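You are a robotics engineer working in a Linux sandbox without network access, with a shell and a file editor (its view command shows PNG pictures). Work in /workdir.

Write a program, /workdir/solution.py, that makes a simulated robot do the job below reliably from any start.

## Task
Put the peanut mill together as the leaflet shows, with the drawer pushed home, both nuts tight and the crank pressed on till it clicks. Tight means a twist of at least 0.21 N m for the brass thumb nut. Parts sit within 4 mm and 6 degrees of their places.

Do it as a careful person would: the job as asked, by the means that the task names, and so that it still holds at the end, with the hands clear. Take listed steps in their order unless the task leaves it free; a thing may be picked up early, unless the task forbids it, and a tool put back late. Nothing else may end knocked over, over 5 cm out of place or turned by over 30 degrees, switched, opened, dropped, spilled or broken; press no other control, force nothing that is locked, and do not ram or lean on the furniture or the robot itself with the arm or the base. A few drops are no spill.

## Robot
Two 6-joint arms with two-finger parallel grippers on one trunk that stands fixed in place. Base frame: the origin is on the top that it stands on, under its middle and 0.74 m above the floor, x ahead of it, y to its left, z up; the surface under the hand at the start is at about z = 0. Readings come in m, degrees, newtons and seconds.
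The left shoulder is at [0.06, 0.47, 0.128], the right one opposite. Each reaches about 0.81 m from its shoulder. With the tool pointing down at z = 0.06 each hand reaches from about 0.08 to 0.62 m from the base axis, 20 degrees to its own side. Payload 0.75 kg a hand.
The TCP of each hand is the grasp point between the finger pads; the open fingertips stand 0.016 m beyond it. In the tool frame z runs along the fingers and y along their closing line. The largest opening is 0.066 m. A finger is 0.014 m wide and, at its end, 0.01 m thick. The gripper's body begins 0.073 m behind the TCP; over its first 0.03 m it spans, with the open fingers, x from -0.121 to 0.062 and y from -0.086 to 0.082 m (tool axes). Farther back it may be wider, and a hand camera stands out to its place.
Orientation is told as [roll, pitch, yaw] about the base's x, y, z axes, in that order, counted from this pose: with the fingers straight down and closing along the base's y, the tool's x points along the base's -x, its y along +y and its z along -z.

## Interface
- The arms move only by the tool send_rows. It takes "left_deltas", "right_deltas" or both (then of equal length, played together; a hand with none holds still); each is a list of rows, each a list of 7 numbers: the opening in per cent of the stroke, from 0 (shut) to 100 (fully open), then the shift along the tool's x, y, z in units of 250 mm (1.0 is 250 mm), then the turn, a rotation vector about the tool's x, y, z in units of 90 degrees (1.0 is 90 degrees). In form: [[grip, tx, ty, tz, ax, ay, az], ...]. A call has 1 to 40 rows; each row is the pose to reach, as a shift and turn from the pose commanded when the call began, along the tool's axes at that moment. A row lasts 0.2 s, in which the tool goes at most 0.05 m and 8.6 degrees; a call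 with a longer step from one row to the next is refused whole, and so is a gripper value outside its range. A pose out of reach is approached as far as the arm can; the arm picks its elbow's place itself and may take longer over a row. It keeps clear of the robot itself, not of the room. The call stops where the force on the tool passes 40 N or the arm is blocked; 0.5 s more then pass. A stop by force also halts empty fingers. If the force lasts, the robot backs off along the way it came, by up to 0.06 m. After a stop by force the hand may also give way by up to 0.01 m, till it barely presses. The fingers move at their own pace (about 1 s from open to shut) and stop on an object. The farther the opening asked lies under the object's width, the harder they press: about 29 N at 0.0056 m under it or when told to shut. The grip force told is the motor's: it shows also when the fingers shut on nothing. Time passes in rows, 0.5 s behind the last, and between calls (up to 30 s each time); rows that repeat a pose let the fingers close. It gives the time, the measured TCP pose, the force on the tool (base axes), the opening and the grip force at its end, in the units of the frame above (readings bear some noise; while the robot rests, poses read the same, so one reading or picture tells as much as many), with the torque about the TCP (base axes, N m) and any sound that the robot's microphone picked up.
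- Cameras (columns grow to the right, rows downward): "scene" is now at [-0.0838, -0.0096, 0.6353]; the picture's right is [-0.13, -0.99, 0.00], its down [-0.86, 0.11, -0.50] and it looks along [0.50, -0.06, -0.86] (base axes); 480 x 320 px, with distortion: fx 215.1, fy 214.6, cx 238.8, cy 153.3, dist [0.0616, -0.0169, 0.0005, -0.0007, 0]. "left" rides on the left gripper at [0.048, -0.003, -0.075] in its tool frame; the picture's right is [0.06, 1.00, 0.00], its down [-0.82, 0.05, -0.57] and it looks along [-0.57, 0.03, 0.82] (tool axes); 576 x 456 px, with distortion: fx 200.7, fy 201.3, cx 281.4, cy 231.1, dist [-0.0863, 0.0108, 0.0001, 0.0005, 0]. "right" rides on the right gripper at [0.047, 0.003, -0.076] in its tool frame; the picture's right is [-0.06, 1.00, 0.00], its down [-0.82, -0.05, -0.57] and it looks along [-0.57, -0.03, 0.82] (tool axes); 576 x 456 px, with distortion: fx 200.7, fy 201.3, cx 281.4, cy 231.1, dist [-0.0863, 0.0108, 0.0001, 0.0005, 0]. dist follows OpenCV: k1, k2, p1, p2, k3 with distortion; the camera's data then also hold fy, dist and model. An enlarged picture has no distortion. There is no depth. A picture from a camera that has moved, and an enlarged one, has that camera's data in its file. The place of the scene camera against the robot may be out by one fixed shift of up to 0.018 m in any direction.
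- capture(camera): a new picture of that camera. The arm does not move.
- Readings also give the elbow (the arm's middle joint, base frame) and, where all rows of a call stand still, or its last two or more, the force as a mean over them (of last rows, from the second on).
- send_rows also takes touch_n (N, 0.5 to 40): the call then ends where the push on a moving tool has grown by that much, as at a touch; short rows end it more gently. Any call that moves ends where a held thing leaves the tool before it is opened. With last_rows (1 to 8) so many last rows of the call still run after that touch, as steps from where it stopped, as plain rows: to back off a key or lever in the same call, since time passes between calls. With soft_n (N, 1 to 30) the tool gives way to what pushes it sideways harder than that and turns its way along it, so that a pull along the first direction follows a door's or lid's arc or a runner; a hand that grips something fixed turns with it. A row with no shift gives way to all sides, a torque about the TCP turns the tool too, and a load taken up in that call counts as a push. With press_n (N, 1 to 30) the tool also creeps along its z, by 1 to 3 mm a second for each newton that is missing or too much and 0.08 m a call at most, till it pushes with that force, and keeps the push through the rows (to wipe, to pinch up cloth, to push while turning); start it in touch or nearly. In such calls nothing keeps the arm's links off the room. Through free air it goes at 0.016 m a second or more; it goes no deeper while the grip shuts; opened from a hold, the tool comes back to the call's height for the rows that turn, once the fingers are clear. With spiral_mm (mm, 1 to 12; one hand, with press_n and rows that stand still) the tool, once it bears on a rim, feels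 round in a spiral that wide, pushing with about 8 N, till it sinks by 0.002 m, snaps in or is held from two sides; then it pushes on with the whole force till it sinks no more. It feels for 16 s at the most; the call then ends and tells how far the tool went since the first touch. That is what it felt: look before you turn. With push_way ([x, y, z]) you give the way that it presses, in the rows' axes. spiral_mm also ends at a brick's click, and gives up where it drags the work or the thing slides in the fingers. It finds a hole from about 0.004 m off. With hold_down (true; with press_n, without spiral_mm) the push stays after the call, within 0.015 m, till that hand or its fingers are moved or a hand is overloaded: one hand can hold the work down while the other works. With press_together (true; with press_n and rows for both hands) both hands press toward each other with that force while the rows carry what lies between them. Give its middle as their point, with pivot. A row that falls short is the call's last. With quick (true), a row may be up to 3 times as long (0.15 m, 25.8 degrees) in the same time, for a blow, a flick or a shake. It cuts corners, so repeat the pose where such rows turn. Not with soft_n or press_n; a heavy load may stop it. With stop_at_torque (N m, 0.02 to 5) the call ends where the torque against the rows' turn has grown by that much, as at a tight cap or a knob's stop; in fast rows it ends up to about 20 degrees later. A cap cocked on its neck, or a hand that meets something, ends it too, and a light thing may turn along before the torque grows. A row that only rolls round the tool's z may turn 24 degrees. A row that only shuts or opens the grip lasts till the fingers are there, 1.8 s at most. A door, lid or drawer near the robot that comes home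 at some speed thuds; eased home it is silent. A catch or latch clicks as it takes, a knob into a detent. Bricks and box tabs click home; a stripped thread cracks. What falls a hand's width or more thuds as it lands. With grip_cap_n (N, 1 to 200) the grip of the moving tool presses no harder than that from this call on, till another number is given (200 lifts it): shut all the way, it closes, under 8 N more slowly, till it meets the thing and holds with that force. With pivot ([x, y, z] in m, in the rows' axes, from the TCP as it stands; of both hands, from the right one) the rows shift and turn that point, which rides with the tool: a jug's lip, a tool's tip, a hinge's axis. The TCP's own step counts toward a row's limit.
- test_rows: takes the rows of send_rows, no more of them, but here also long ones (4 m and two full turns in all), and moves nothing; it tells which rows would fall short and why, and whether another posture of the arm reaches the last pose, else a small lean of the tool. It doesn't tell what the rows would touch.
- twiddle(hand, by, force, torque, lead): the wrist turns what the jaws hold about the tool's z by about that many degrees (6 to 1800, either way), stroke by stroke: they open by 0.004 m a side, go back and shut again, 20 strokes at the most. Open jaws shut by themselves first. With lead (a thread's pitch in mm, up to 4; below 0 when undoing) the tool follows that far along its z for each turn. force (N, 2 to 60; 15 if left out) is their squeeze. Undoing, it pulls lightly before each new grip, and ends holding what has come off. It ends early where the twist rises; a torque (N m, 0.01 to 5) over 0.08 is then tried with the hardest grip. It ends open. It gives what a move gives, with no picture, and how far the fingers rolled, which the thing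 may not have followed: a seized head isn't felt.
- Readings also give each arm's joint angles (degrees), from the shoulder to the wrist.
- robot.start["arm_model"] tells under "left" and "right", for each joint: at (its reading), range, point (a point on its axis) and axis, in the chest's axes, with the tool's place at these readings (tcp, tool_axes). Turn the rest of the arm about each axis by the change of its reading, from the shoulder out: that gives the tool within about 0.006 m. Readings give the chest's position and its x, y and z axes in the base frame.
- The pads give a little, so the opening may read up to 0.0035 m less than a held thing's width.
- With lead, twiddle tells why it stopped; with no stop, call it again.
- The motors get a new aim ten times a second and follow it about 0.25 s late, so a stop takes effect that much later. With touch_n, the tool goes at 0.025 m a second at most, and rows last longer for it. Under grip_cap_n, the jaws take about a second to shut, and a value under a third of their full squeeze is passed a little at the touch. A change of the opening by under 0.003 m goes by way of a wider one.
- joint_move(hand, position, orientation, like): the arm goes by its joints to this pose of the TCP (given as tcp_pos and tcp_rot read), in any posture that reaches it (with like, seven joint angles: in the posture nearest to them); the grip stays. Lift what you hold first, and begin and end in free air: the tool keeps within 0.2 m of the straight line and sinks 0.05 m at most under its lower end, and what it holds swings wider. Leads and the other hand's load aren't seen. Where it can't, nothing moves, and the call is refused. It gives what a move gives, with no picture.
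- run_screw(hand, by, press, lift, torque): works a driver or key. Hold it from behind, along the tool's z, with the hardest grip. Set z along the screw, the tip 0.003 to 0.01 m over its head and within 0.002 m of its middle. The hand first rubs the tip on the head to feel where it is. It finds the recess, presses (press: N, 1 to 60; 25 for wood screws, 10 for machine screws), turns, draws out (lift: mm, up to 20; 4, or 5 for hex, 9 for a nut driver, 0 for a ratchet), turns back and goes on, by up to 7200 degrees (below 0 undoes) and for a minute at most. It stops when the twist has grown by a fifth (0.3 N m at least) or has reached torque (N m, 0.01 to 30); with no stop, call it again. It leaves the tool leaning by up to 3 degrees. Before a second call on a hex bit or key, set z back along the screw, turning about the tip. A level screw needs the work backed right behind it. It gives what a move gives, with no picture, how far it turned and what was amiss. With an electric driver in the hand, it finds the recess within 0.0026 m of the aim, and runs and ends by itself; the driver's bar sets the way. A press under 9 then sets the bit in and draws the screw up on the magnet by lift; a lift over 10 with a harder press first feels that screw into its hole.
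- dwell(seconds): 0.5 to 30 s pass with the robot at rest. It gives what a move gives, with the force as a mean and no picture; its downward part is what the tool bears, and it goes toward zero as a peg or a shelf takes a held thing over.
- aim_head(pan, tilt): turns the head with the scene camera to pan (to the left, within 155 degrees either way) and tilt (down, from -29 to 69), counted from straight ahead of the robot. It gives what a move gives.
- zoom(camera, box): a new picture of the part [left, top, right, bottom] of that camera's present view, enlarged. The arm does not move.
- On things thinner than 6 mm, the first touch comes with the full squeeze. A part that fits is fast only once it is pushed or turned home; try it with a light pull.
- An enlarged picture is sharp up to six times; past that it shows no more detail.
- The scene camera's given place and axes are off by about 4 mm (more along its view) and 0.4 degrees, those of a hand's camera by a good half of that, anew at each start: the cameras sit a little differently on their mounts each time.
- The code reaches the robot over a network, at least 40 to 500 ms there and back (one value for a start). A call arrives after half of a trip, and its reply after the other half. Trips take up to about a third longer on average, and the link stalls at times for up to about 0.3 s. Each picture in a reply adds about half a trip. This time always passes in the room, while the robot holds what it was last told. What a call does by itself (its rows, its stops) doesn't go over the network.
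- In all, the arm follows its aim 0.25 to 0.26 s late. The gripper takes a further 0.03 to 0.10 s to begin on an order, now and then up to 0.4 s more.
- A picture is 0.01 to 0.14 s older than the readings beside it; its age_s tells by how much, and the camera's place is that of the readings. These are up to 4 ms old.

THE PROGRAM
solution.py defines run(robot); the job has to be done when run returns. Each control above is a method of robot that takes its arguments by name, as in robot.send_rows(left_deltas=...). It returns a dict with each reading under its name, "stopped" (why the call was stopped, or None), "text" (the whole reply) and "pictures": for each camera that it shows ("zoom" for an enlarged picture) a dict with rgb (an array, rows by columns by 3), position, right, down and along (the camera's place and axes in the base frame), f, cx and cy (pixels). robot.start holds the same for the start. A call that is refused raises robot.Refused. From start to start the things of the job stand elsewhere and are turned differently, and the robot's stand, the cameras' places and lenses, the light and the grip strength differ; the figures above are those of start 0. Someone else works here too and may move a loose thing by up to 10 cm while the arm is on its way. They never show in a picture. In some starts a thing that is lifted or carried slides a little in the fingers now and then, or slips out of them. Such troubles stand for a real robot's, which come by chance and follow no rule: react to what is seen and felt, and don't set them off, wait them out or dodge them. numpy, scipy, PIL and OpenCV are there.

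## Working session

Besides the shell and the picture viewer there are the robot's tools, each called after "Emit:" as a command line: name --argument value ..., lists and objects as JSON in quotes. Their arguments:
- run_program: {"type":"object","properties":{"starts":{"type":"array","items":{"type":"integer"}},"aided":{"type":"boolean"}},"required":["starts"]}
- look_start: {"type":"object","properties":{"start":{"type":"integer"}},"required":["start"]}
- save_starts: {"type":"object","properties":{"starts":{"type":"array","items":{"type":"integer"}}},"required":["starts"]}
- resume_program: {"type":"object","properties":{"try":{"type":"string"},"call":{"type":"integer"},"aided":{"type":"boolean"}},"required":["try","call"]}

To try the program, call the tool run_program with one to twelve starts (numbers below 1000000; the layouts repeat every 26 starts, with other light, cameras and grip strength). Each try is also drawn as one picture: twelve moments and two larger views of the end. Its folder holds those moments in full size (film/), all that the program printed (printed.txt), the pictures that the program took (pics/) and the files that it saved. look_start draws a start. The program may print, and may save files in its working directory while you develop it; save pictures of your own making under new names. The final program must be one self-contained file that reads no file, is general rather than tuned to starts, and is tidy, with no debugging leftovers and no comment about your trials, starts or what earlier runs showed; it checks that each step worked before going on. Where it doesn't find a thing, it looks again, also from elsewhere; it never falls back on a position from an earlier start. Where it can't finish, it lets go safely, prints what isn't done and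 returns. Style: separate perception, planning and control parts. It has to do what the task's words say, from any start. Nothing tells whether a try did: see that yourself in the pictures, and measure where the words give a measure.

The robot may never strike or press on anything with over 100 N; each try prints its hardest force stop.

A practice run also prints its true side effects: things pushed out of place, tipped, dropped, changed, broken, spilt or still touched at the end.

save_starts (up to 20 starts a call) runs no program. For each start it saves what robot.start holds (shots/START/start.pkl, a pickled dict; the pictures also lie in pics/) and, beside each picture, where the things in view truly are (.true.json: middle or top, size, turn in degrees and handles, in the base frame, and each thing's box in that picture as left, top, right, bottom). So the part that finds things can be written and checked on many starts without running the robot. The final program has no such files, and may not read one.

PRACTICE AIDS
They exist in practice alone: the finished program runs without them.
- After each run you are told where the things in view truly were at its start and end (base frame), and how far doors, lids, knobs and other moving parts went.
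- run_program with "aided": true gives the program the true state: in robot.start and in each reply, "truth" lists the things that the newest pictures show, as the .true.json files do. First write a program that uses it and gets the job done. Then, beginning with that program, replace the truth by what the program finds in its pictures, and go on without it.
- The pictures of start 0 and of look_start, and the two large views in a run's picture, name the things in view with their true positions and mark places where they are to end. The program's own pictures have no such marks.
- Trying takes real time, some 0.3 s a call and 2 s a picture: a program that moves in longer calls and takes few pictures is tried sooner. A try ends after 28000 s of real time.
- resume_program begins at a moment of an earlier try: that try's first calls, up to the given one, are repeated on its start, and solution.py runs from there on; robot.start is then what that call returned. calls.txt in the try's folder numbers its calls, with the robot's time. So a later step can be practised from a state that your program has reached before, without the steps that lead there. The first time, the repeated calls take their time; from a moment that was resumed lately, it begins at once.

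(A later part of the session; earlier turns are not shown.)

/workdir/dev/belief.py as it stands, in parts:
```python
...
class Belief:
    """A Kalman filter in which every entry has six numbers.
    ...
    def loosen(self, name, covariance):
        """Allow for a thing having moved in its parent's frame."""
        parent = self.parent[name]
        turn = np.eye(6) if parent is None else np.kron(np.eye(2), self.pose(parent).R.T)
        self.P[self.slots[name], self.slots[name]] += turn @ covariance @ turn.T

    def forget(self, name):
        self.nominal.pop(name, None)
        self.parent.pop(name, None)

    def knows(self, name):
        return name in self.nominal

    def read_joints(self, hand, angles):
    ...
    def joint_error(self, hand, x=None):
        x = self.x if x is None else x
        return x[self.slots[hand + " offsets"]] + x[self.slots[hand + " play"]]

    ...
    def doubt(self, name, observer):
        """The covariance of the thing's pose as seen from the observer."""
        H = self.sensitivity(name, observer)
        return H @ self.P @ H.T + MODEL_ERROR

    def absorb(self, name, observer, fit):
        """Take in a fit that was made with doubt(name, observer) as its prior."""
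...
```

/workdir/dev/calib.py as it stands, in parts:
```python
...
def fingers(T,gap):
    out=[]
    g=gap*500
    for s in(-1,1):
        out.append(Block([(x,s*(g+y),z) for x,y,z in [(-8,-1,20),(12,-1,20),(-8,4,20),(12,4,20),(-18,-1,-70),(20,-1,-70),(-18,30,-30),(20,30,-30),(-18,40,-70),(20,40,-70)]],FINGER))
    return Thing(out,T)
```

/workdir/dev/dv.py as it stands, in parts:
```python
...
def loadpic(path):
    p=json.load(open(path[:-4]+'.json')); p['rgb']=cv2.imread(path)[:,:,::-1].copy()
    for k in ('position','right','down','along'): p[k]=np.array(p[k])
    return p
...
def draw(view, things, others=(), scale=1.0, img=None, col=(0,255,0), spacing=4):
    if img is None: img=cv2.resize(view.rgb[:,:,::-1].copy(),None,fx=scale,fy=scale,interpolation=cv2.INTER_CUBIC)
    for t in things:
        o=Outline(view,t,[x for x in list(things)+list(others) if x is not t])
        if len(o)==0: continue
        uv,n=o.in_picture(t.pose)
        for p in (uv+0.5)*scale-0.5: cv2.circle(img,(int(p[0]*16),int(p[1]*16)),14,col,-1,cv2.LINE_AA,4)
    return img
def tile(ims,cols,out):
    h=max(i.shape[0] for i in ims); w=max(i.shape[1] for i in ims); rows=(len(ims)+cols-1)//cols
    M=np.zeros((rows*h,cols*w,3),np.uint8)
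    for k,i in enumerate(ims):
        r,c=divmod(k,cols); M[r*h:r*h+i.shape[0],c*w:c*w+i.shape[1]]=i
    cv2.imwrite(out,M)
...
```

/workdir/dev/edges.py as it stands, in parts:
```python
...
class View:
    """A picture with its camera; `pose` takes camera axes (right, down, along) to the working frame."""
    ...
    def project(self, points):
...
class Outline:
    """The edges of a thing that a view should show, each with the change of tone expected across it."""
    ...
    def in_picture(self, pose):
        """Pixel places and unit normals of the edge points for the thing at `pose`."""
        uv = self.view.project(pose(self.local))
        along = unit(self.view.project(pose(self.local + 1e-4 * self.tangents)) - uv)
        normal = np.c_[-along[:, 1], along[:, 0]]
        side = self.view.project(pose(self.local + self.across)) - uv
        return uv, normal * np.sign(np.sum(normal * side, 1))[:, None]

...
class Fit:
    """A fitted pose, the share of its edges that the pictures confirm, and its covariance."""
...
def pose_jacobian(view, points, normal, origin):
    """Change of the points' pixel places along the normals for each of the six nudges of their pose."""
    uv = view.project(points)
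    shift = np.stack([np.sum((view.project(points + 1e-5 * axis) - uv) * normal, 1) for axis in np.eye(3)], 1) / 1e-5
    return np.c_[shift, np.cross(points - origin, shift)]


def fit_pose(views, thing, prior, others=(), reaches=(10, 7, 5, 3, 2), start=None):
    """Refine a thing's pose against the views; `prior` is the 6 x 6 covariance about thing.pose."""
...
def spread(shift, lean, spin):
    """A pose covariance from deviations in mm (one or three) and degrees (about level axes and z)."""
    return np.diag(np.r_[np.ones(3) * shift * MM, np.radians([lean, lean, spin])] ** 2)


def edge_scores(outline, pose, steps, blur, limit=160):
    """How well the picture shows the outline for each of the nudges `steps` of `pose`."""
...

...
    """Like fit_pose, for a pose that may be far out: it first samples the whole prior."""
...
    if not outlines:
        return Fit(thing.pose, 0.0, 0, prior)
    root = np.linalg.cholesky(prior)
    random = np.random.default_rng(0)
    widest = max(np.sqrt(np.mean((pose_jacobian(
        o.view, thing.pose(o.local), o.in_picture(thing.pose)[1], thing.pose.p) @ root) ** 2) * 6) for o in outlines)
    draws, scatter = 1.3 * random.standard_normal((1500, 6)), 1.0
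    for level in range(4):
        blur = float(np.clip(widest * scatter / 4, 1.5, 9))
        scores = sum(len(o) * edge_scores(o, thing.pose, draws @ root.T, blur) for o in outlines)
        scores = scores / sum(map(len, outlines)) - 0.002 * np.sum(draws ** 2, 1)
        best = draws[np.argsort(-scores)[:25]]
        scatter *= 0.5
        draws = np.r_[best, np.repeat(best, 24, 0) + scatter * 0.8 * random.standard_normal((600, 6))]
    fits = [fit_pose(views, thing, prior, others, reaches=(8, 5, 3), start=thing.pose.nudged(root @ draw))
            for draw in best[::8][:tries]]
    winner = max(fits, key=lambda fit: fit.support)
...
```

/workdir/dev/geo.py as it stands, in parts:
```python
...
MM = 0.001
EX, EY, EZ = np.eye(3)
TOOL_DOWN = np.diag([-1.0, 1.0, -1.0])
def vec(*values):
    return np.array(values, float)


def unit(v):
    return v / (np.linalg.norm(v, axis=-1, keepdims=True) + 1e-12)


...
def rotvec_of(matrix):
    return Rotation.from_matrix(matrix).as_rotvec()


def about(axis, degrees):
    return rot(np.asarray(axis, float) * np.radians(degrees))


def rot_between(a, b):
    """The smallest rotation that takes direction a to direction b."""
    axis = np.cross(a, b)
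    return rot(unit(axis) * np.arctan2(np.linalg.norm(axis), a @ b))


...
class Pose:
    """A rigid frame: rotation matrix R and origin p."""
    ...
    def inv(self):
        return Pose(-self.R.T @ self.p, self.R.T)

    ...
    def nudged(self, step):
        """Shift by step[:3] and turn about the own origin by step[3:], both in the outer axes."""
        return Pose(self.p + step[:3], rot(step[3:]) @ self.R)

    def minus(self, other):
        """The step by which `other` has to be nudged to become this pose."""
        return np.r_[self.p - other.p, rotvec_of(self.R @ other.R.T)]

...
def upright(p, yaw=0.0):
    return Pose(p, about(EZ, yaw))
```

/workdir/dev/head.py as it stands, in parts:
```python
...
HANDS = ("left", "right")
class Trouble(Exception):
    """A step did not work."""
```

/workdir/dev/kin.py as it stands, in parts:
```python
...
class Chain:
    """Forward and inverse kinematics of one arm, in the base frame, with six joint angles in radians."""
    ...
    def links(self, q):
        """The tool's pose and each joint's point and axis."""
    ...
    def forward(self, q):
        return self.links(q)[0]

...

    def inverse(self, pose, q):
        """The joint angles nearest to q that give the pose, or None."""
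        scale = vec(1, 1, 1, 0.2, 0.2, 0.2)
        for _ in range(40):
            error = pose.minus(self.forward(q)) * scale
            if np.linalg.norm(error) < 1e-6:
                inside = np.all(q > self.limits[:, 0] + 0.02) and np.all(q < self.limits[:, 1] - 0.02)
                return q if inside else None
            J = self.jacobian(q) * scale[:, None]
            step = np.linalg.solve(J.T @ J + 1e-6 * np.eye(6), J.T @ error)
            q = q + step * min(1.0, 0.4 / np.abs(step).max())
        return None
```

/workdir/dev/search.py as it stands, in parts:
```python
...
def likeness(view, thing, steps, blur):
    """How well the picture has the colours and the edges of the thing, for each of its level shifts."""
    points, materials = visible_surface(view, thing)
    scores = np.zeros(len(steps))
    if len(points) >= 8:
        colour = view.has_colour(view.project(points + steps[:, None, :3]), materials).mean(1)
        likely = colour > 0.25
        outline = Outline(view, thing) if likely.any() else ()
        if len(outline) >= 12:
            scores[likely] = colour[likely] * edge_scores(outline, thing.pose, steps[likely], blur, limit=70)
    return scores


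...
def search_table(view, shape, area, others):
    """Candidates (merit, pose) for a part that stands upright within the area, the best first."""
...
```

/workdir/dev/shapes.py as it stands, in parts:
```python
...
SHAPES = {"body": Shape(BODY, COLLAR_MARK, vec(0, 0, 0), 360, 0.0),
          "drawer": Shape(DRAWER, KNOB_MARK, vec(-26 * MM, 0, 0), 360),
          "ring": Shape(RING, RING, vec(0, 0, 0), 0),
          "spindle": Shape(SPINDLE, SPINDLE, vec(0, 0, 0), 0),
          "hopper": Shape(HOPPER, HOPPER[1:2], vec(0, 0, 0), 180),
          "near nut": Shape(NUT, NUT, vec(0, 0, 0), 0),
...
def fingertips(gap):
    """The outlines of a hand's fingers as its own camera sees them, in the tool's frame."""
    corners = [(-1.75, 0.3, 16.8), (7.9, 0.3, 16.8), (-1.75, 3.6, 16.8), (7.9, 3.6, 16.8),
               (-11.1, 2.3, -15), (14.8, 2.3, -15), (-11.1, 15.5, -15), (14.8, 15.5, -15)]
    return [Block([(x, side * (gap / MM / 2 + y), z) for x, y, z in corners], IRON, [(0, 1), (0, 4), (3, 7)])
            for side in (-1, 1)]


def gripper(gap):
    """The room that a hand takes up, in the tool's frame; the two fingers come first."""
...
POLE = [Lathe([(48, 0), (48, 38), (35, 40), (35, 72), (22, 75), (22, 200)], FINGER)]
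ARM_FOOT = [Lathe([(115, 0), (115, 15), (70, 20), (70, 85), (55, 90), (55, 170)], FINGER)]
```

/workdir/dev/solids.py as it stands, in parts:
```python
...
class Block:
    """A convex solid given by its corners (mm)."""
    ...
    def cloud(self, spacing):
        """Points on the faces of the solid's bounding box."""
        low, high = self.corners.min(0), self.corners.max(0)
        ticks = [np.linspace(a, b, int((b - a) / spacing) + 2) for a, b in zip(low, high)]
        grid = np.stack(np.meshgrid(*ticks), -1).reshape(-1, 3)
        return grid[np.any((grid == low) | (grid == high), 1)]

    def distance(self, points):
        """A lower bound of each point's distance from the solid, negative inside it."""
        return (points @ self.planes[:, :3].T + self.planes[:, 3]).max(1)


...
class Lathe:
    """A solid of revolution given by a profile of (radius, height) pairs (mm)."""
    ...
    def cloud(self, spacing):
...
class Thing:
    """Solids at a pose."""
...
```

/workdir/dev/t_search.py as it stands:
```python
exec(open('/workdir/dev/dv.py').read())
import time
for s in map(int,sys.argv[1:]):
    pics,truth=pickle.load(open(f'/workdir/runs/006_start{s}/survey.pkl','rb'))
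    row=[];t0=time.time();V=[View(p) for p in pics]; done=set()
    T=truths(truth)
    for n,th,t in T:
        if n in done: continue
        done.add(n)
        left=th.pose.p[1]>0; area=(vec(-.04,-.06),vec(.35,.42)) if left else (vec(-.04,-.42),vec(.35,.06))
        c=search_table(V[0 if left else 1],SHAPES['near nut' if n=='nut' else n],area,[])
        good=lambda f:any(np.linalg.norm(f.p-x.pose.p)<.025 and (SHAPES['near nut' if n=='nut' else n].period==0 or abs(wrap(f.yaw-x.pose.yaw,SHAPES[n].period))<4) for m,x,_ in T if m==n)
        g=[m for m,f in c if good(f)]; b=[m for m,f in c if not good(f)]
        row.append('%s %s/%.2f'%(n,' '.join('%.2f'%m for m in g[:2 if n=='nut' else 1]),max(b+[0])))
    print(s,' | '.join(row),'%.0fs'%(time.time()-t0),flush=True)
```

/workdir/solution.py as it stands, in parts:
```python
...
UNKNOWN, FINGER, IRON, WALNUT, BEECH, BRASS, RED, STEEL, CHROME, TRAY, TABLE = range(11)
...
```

View /tmp/a.png

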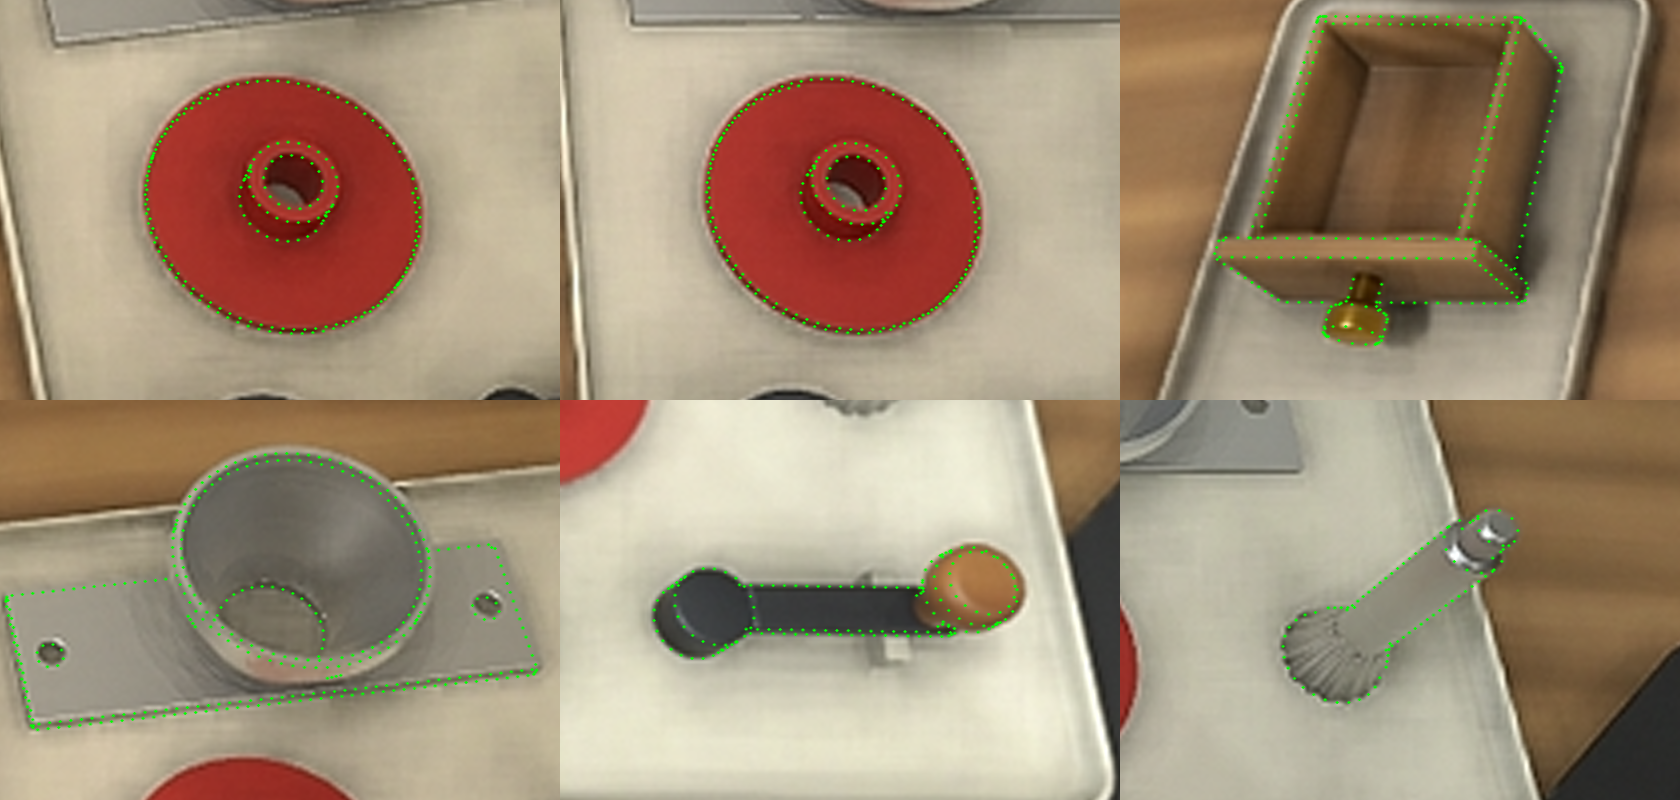

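```bash
cd /workdir/dev; sed -i 's/if len(outline) >= 12:/if len(outline) >= 6:/' search.py
sed -i 's/^KNOB_MARK.*/KNOB_MARK = [Lathe([(0, 18), (8, 18), (9.5, 23), (9.5, 29), (8, 34), (0, 35)], BRASS, rims=(2, 3), sides=())]/' shapes.py
python3 - <<'E'
s=open('edges.py').read()
a=s.index('def hunt_pose')
s=s[:a]+'''def hunt_pose(views, thing, prior, others=(), tries=3):
    """Like fit_pose, for a pose that may be far out: it first samples the whole prior."""
    outlines = [o for o in (Outline(view, thing, others) for view in views) if len(o) >= 8]
    if not outlines:
        return Fit(thing.pose, 0.0, 0, prior)
    root = np.linalg.cholesky(prior)
    widest = max(np.sqrt(np.mean((pose_jacobian(
        o.view, thing.pose(o.local), o.in_picture(thing.pose)[1], thing.pose.p) @ root) ** 2) * 6) for o in outlines)
    if widest < 3:
        return fit_pose(views, thing, prior, others, reaches=(8, 5, 3, 2, 2))
    random = np.random.default_rng(0)
    draws, scatter = 1.3 * random.standard_normal((1500, 6)), 1.0
    for level in range(4):
        blur = float(np.clip(widest * scatter / 4, 1.5, 9))
        scores = sum(len(o) * edge_scores(o, thing.pose, draws @ root.T, blur) for o in outlines)
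        scores = scores / sum(map(len, outlines)) - 0.002 * np.sum(draws ** 2, 1)
        best = draws[np.argsort(-scores)[:25]]
        scatter *= 0.5
        draws = np.r_[best, np.repeat(best, 24, 0) + scatter * 0.8 * random.standard_normal((600, 6))]
    starts = [thing.pose.nudged(root @ draw) for draw in best[::8][:tries]] + [thing.pose]
    fits = [fit_pose(views, thing, prior, others, reaches=(8, 5, 3), start=start) for start in starts]
    winner = max(fits, key=lambda fit: fit.support)
    return fit_pose(views, thing, prior, others, reaches=(3, 2, 2), start=winner.pose)
'''
open('edges.py','w').write(s)
s=open('kin.py').read()
s=s.replace('''    def inverse(self, pose, q):
        """The joint angles nearest to q that give the pose, or None."""
''','''    def natural(self, pose):
        """The joint angles that give the pose with the elbow up and the forearm not rolled over, or None."""
        wrist = pose.p - 0.2 * pose.R[:, 2] - self.shoulder
        q = np.radians([0, 0, 90, 0, 70, 0])
        q[0] = np.arctan2(wrist[1], wrist[0]) * np.sign(self.axes[0, 2])
        tool, _, axes = self.links(q)
        q[5] = rotvec_of(rot_between(pose.R[:, 2], tool.R[:, 2]) @ pose.R @ tool.R.T) @ axes[5]
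        return self.inverse(pose, q)

    def inverse(self, pose, q):
        """The joint angles nearest to q that give the pose, or None."""
''')
s+='''

def read_pose(readings, hand):
    turn = Rotation.from_euler("xyz", readings[hand + "_tcp_rot"], degrees=True).as_matrix()
    return Pose(readings[hand + "_tcp_pos"], turn @ TOOL_DOWN)
'''
open('kin.py','w').write(s)
E
cat > link.py <<'E'
# ----------------------------------------------------------------------------
# Control: the link to the robot
# ----------------------------------------------------------------------------
class Link:
    """Makes the robot's calls and passes the newest joint readings on to the belief."""

    def __init__(self, robot):
        self.robot, self.readings = robot, robot.start
        self.chains = {hand: Chain(robot.start, hand) for hand in HANDS}
        self.belief = Belief(self.chains, {hand: self._angles(hand) for hand in HANDS})

    def _angles(self, hand):
        """The joint readings, refined by the finer reading of the tool's pose."""
        rough = np.radians(self.readings[hand + "_joint angles"])[Chain.MOVING]
        fine = self.chains[hand].inverse(read_pose(self.readings, hand), rough)
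        return rough if fine is None or np.abs(fine - rough).max() > 0.05 else fine

    def call(self, name, **arguments):
        try:
            reply = getattr(self.robot, name)(**arguments)
        except self.robot.Refused as refusal:
            raise Trouble(f"the robot refused a call: {refusal}") from refusal
        if "clock" in reply:
            self.readings = reply
            for hand in HANDS:
                self.belief.read_joints(hand, self._angles(hand))
        return reply

    def gap(self, hand):
        return self.readings[hand + "_finger_gap"]
E
cat > sight.py <<'E'
# ----------------------------------------------------------------------------
# Perception: taking pictures and measuring the parts in them
# ----------------------------------------------------------------------------
SURE, LIKELY = 0.68, 0.5
TABLE_HALVES = {"left": (vec(-0.04, -0.06), vec(0.35, 0.42)), "right": (vec(-0.04, -0.42), vec(0.35, 0.06))}


class Sight:
    def __init__(self, link):
        self.link, self.belief = link, link.belief
        self.lenses = {camera: View(picture) for camera, picture in link.robot.start["pictures"].items()}
        self.belief.put("scene camera", self.lenses["scene"].pose, spread(9, 0.45, 0.45))
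        for hand in HANDS:
            self.belief.put(hand + " camera", self.lenses[hand].pose, spread(2.3, 0.25, 0.25), hand)

    def thing(self, name):
        solids = gripper(self.link.gap(name)) if name in HANDS else SHAPES[name].solids
        return Thing(solids, self.belief.pose(name))

    def things(self, *without):
        names = [name for name in SHAPES if self.belief.knows(name)] + list(HANDS)
        return [self.thing(name) for name in names if name not in without]

    def picture(self, camera, points, margin=0.0):
        """An enlarged picture that shows the points, with that margin (m) around them."""
        lens = self.lenses[camera]
        lens.pose = self.belief.pose(camera + " camera")
        around = np.concatenate([points + margin * way for way in (*np.eye(3), *-np.eye(3))])
        uv = np.clip(lens.project(around), 0, lens.size)
        low, high = uv.min(0), uv.max(0)
        half = lens.size / 2 * np.clip(np.max((high - low) / lens.size), 1 / 6, 0.95)
        middle = np.clip((low + high) / 2, half, lens.size - half)
        reply = self.link.call("zoom", camera=camera, box=[float(v) for v in (*(middle - half), *(middle + half))])
        view = View(reply["pictures"]["zoom"], camera + " camera")
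        if camera in HANDS:
            tool = view.pose * self.belief.nominal[view.camera].inv()
            angles = self.link.chains[camera].inverse(tool, self.belief.angles[camera])
            if angles is not None:
                self.belief.read_joints(camera, angles)
        view.pose = self.belief.pose(view.camera)
        return view

    def measure(self, view, name, slack=None):
        """Fit a thing in the view and take that in. If it is not where it should be, allow it `slack`.

        A hand stands for its own fingers. Returns whether the thing was seen.
        """
        view.pose = self.belief.pose(view.camera)
        thing = Thing(fingertips(self.link.gap(name)), self.belief.pose(name)) if name in HANDS else self.thing(name)
        others, prior = self.things(name), self.belief.doubt(name, view.camera)
        fit, moved = hunt_pose([view], thing, prior, others), False
        if fit.support < SURE and slack is not None:
            wide = hunt_pose([view], thing, prior + slack, others)
            if wide.support > fit.support + 0.08:
                fit, moved = wide, True
        if fit.support < LIKELY or fit.count < 20:
            return False
        if moved:
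            self.belief.loosen(name, slack)
        self.belief.absorb(name, view.camera, fit)
        return True

    def survey(self, area):
        low, high = area
        corners = [(x, y, z) for x in (low[0], high[0]) for y in (low[1], high[1]) for z in (0, 0.06)]
        return self.picture("scene", np.array(corners))

    def find(self, view, name, area):
        """Search the area of the table for a part and take in where it stands. Returns whether it was found."""
        view.pose = self.belief.pose(view.camera)
        shape, others = SHAPES[name], self.things(name)
        taken = [self.belief.pose(other).p for other in SHAPES if other != name and self.belief.knows(other)]
        for merit, pose in search_table(view, shape, area, others):
            if merit > LIKELY and all(np.linalg.norm(pose.p - place) > 22 * MM for place in taken):
                standing = upright(np.r_[pose.p[:2], shape.stands_at], pose.yaw)
                self.belief.put(name, standing, spread((15, 15, 0.5 if name == "body" else 2), 0.15, 5))
                if self.measure(view, name):
                    return True
        self.belief.forget(name)
        return False
E
cat > arm.py <<'E'
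# ----------------------------------------------------------------------------
# Control: moving an arm
# ----------------------------------------------------------------------------
FULL_GAP = 66 * MM
DEAD_BAND = np.radians([0.38, 0.4, 0.6, 0.1, 0.25, 0.1])


class Arm:
    """One arm. Its joints stick until the command leads them by their dead band, so every row adds that lead."""

    def __init__(self, link, hand):
        self.link, self.hand = link, hand
        self.belief, self.chain = link.belief, link.chains[hand]
        self.aim = self.angles.copy()
        self.opening = FULL_GAP

    @property
    def angles(self):
        return self.belief.angles[self.hand]

    @property
    def true_angles(self):
        return self.angles + self.belief.joint_error(self.hand)

    @property
    def pose(self):
        return self.belief.pose(self.hand)

    @property
    def gap(self):
        return self.link.gap(self.hand)

    def send(self, poses, **options):
        """Send rows, given as poses relative to the commanded pose."""
        grip = float(np.clip(100 * self.opening / FULL_GAP, 0, 100))
        rows = [[grip, *map(float, pose.p / 0.25), *map(float, rotvec_of(pose.R) / (np.pi / 2))] for pose in poses]
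        return self.link.call("send_rows", **{self.hand + "_deltas": rows}, **options)

    def set_opening(self, opening):
        self.opening = opening
        return self.send([Pose()] * 2)

    def forget_aim(self):
        """After a call in which the robot has changed the command by itself."""
        self.aim = self.angles.copy()

    def follow(self, path, touching=False):
        """Go through the true joint angles of the path. In free air, learn how far the command leads."""
        targets = np.array(path) - self.belief.joint_error(self.hand)
        before = self.angles.copy()
        lead, commands = np.clip(self.aim - before, -DEAD_BAND, DEAD_BAND), []
        for previous, target in zip([before, *targets], targets):
            lead = np.clip(lead + 25 * (target - previous), -DEAD_BAND, DEAD_BAND)
            commands.append(target + lead)
        commands = self._subdivided(commands) + commands[-1:] * 2
        for first in range(0, len(commands), 40):
            part, origin = commands[first:first + 40], self.chain.forward(self.aim).inv()
            reply = self.send([origin * self.chain.forward(q) for q in part])
            self.aim = part[-1]
            if reply["stopped"]:
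                self.forget_aim()
                raise Trouble(f"the {self.hand} arm was stopped: {reply['stopped']}")
        if not touching:
            driven = (np.abs(lead) >= DEAD_BAND) & ((self.angles - before) * np.sign(lead) > np.radians(0.08))
            self.aim = self.angles + np.where(driven, lead, np.clip(self.aim - self.angles, -DEAD_BAND, DEAD_BAND))
        return reply

    def _subdivided(self, commands):
        """The commands with more put between them where a step would be too long for one row."""
        result = []
        for a, b in zip([self.aim, *commands], commands):
            step = self.chain.forward(b).minus(self.chain.forward(a))
            pieces = int(max(np.linalg.norm(step[:3]) / 0.042, np.linalg.norm(step[3:]) / 0.13)) + 1
            result += list(np.linspace(a, b, pieces + 1)[1:])
        return result

    def glide(self, goal, speed=0.04, touching=False):
        """Move the tool in a straight line, at about that many metres a second."""
        return self.follow(straight_path(self.chain, self.true_angles, goal, speed), touching)

    def miss(self, goal, point=(0, 0, 0)):
        """How far a point of the tool is from its place (m), a turn counting by its effect at 60 mm."""
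        pose = self.pose
        return np.hypot(np.linalg.norm(pose(point) - goal(point)), 0.06 * np.linalg.norm(goal.minus(pose)[3:]))

    def settle(self, goal, tolerance=0.6 * MM, point=(0, 0, 0), speed=0.04, tries=6):
        """Move to a pose in free air and correct until it is met."""
        for _ in range(tries):
            if self.miss(goal, point) < tolerance:
                break
            self.glide(goal, speed)
        return self.miss(goal, point)
E
cat > plan.py <<'E'
# ----------------------------------------------------------------------------
# Planning: paths, clearance and grasps
# ----------------------------------------------------------------------------
ROW_TIME = 0.2
PINCH = vec(2.5, 0, 9) * MM


def tool_axes(azimuth, lean=0.0, roll=0.0):
    """Fingers that point down and lean toward the azimuth; with no roll the camera is on the low side."""
    return about(EZ, azimuth) @ about(EY, -lean) @ TOOL_DOWN @ about(EZ, roll)


def bearing(source, target):
    return np.degrees(np.arctan2(target[1] - source[1], target[0] - source[0]))


def straight_path(chain, q, goal, speed, goal_angles=None):
    """Joint angles, one set for each row, that take the tool along a straight line and ease in and out."""
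    start = chain.forward(q)
    end = chain.inverse(goal, q) if goal_angles is None else goal_angles
    if end is None:
        raise Trouble("a pose is out of reach")
    length = max(np.linalg.norm(goal.p - start.p), 0.2 * np.abs(end - q).max())
    count = int(1.3 * length / (speed * ROW_TIME)) + 2
    path = []
    for t in np.arange(1, count + 1) / count:
        share = 0.4 * t + 0.3 * (1 - np.cos(np.pi * t))
        between = q + share * (end - q)
        R = chain.forward(between).R
        along = unit(start.R[:, 2] + share * (goal.R[:, 2] - start.R[:, 2]))
        angles = chain.inverse(Pose(start.p + share * (goal.p - start.p), rot_between(R[:, 2], along) @ R), between)
        path.append(between if angles is None or np.abs(angles - between).max() > 0.8 else angles)
    return path


class Planner:
    """Judges poses of a hand against the arm's reach and against everything that is known to stand around."""

    def __init__(self, sight):
        self.sight, self.belief, self.chains = sight, sight.belief, sight.link.chains
        feet = [Thing(ARM_FOOT, Pose(chain.shoulder * vec(1, 1, 0))) for chain in self.chains.values()]
        self.fixtures = np.concatenate([thing.cloud(10 * MM) for thing in (Thing(POLE, Pose()), *feet)])

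    def obstacles(self, *without):
        return np.concatenate([self.fixtures] + [thing.cloud(8 * MM) for thing in self.sight.things(*without)])

    @staticmethod
    def clearance(solids, pose, obstacles):
        near = obstacles[np.linalg.norm(obstacles - pose.p, axis=1) < 0.26]
        local = pose.inv()(near)
        return min(solid.distance(local).min(initial=0.1) for solid in solids)

    def strain(self, hand, pose):
        """A cost that grows toward the limits of the arm's reach and toward a straight wrist."""
        q = self.chains[hand].natural(pose)
        if q is None:
            return np.inf
        elbow, forearm, wrist, roll = np.abs(np.degrees(q[2:]))
        excess = vec((55 - elbow) / 15, (elbow - 150) / 15, (forearm - 60) / 30, (22 - wrist) / 10, (roll - 150) / 10)
        return np.sum(np.maximum(excess, 0) ** 2)

    def cost(self, hand, poses, gap, obstacles):
        """How awkward it is for the hand to take these poses."""
        solids, total = gripper(gap), 0.0
        for pose in poses:
            room = min(self.clearance(solids[:2], pose, obstacles) + 8 * MM, self.clearance(solids[2:], pose, obstacles),
                       min(pose(solid.corners)[:, 2].min() for solid in solids[2:]) - 15 * MM)
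            total += self.strain(hand, pose) + (max(0.0, 20 * MM - room) / (7 * MM)) ** 2
        return total

    def route(self, hand, goal, load=None):
        """Joint angles that take the hand up, across and down to the goal, clear of everything."""
        chain, q = self.chains[hand], self.belief.angles[hand] + self.belief.joint_error(hand)
        start = chain.forward(q)
        solids, obstacles = gripper(FULL_GAP), self.obstacles(hand, load)
        if load is not None:
            solids = solids + [Block(start.inv()(self.sight.thing(load).cloud(20 * MM)) / MM, UNKNOWN)]
        for height in min(start.p[2], goal.p[2]) + np.r_[-1, np.arange(0, 0.25, 0.015)]:
            ends = [Pose(np.r_[pose.p[:2], max(pose.p[2], height)], pose.R) for pose in (start, goal)]
            first, last = chain.inverse(ends[0], q), chain.natural(ends[1])
            if first is None or last is None:
                break
            across = straight_path(chain, first, ends[1], 0.13, last)
            rooms = [self.clearance(solids, chain.forward(angles), obstacles) for angles in (first, *across)]
            if min(rooms) >= min(22 * MM, rooms[0] - 3 * MM, rooms[-1] - 3 * MM) and min(rooms) > 4 * MM:
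                up = straight_path(chain, q, ends[0], 0.1) if ends[0].p[2] > start.p[2] else []
                down = straight_path(chain, last, goal, 0.08) if ends[1].p[2] > goal.p[2] else []
                return up + across + down
        raise Trouble(f"there is no free way for the {hand} hand")
E
cat > /tmp/t.py <<'E'
exec(open('/workdir/dev/dv.py').read())
for f in ('plan',): exec(open(f'/workdir/dev/{f}.py').read())
st=pickle.load(open('/workdir/shots/0/start.pkl','rb'))
for h,p,az,l,ro in [('right',(.24,.06,.1),72,25,0),('right',(.24,.06,.2),72,30,0),('right',(.255,.073,.22),72,30,0),('right',(.255,.073,.22),72,40,0),('right',(.24,.03,.26),72,26,90),('right',(.24,.03,.26),72,26,-90),('right',(.05,-.165,.03),90,25,0),('right',(.155,-.315,.07),58,30,0),('right',(.155,-.315,.07),-20,30,0),('right',(.155,-.315,.07),140,30,0),('right',(.064,-.251,.025),90,20,0),('right',(.15,-.195,.03),72,30,0),
   ('left',(.1,.26,.04),0,0,0),('left',(.01,.33,.025),-110,0,0),('left',(.25,.14,.125),-60,0,0),('left',(.26,-.05,.125),-60,0,0),('left',(.26,-.05,.2),-60,0,0),('left',(.1,.09,.06),0,0,0)]:
    c=Chain(st,h); q=c.natural(Pose(p,tool_axes(az,l,ro))); print(h,p,az,l,ro,None if q is None else np.degrees(q).round(0))
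E
python3 /tmp/t.py;  python3 t_search.py 11 5
```

```text
right (0.24, 0.06, 0.1) 72 25 0 [71. 27. 80.  1. 48. -1.]
right (0.24, 0.06, 0.2) 72 30 0 [71. 20. 73.  1. 57. -1.]
right (0.255, 0.073, 0.22) 72 30 0 [70. 24. 63.  1. 63. -2.]
right (0.255, 0.073, 0.22) 72 40 0 [70. 18. 76.  2. 46. -3.]
right (0.24, 0.03, 0.26) 72 26 90 [70. 18. 64.  1. 72. 88.]
right (0.24, 0.03, 0.26) 72 26 -90 [ 70.  18.  64.   1.  72. -92.]
right (0.05, -0.165, 0.03) 90 25 0 [ 93.  -8. 145.  -4.  17.   6.]
right (0.155, -0.315, 0.07) 58 30 0 [ 59. -50. 164.  -1.  36.   1.]
right (0.155, -0.315, 0.07) -20 30 0 [ 90. -20. 148. -31.  66. 126.]
right (0.155, -0.315, 0.07) 140 30 0 [  28.  -19.  147.   30.   67. -128.]
right (0.064, -0.251, 0.025) 90 20 0 [ 88. -22. 158.   1.  24.  -3.]
right (0.15, -0.195, 0.03) 72 30 0 [ 72. -12. 152.   1.  10.  -1.]
left (0.1, 0.26, 0.04) 0 0 0 [ 79. -14. 144.   0.  50.  79.]
left (0.01, 0.33, 0.025) -110 0 0 [110. -25. 157.   0.  48.  -0.]
left (0.25, 0.14, 0.125) -60 0 0 [ 60.   7. 101.  -0.  72.   0.]
left (0.26, -0.05, 0.125) -60 0 0 [69. 47. 37.  0. 97.  9.]
left (0.26, -0.05, 0.2) -60 0 0 None
left (0.1, 0.09, 0.06) 0 0 0 [ 84.  12. 108.   0.  60.  84.]
11 body 0.81/0.23 | drawer 0.81/0.20 | ring 0.95/0.32 | spindle 0.82/0.51 | hopper 0.80/0.30 | cover 0.92/0.00 | nut 0.76 0.67/0.26 | crank 0.87/0.38 19s
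5 body 0.76/0.17 | drawer 0.75/0.28 | ring 0.95/0.31 | spindle 0.80/0.43 | hopper 0.77/0.24 | cover 0.94/0.02 | nut 0.75 0.67/0.27 | crank 0.81/0.40 17s
```

```bash
cd /workdir; cat > /tmp/t.py <<'E'
exec(open('/workdir/dev/dv.py').read())
ims=[]
p=loadpic('runs/005_start0/pics/031_left.png'); v=View(p)
P=[Lathe([(48, 0), (48, 38), (35, 40), (35, 72), (22, 75), (22, 200)], IRON)]
im=draw(v,[Thing(P,Pose())],scale=4); c=(v.project(vec(0,0,.06))*4).astype(int); print(v.pose.p); ims.append(im[max(0,c[1]-350):c[1]+350,max(0,c[0]-350):c[0]+350])
p=loadpic('runs/005_start0/pics/032_zoom.png'); v=View(p); ims.append(draw(v,[Thing(P,Pose())],scale=1.6))
tile(ims,2,'/tmp/a.png')
E
python3 /tmp/t.py
```

```text
[0.09 0.29 0.2 ]
```

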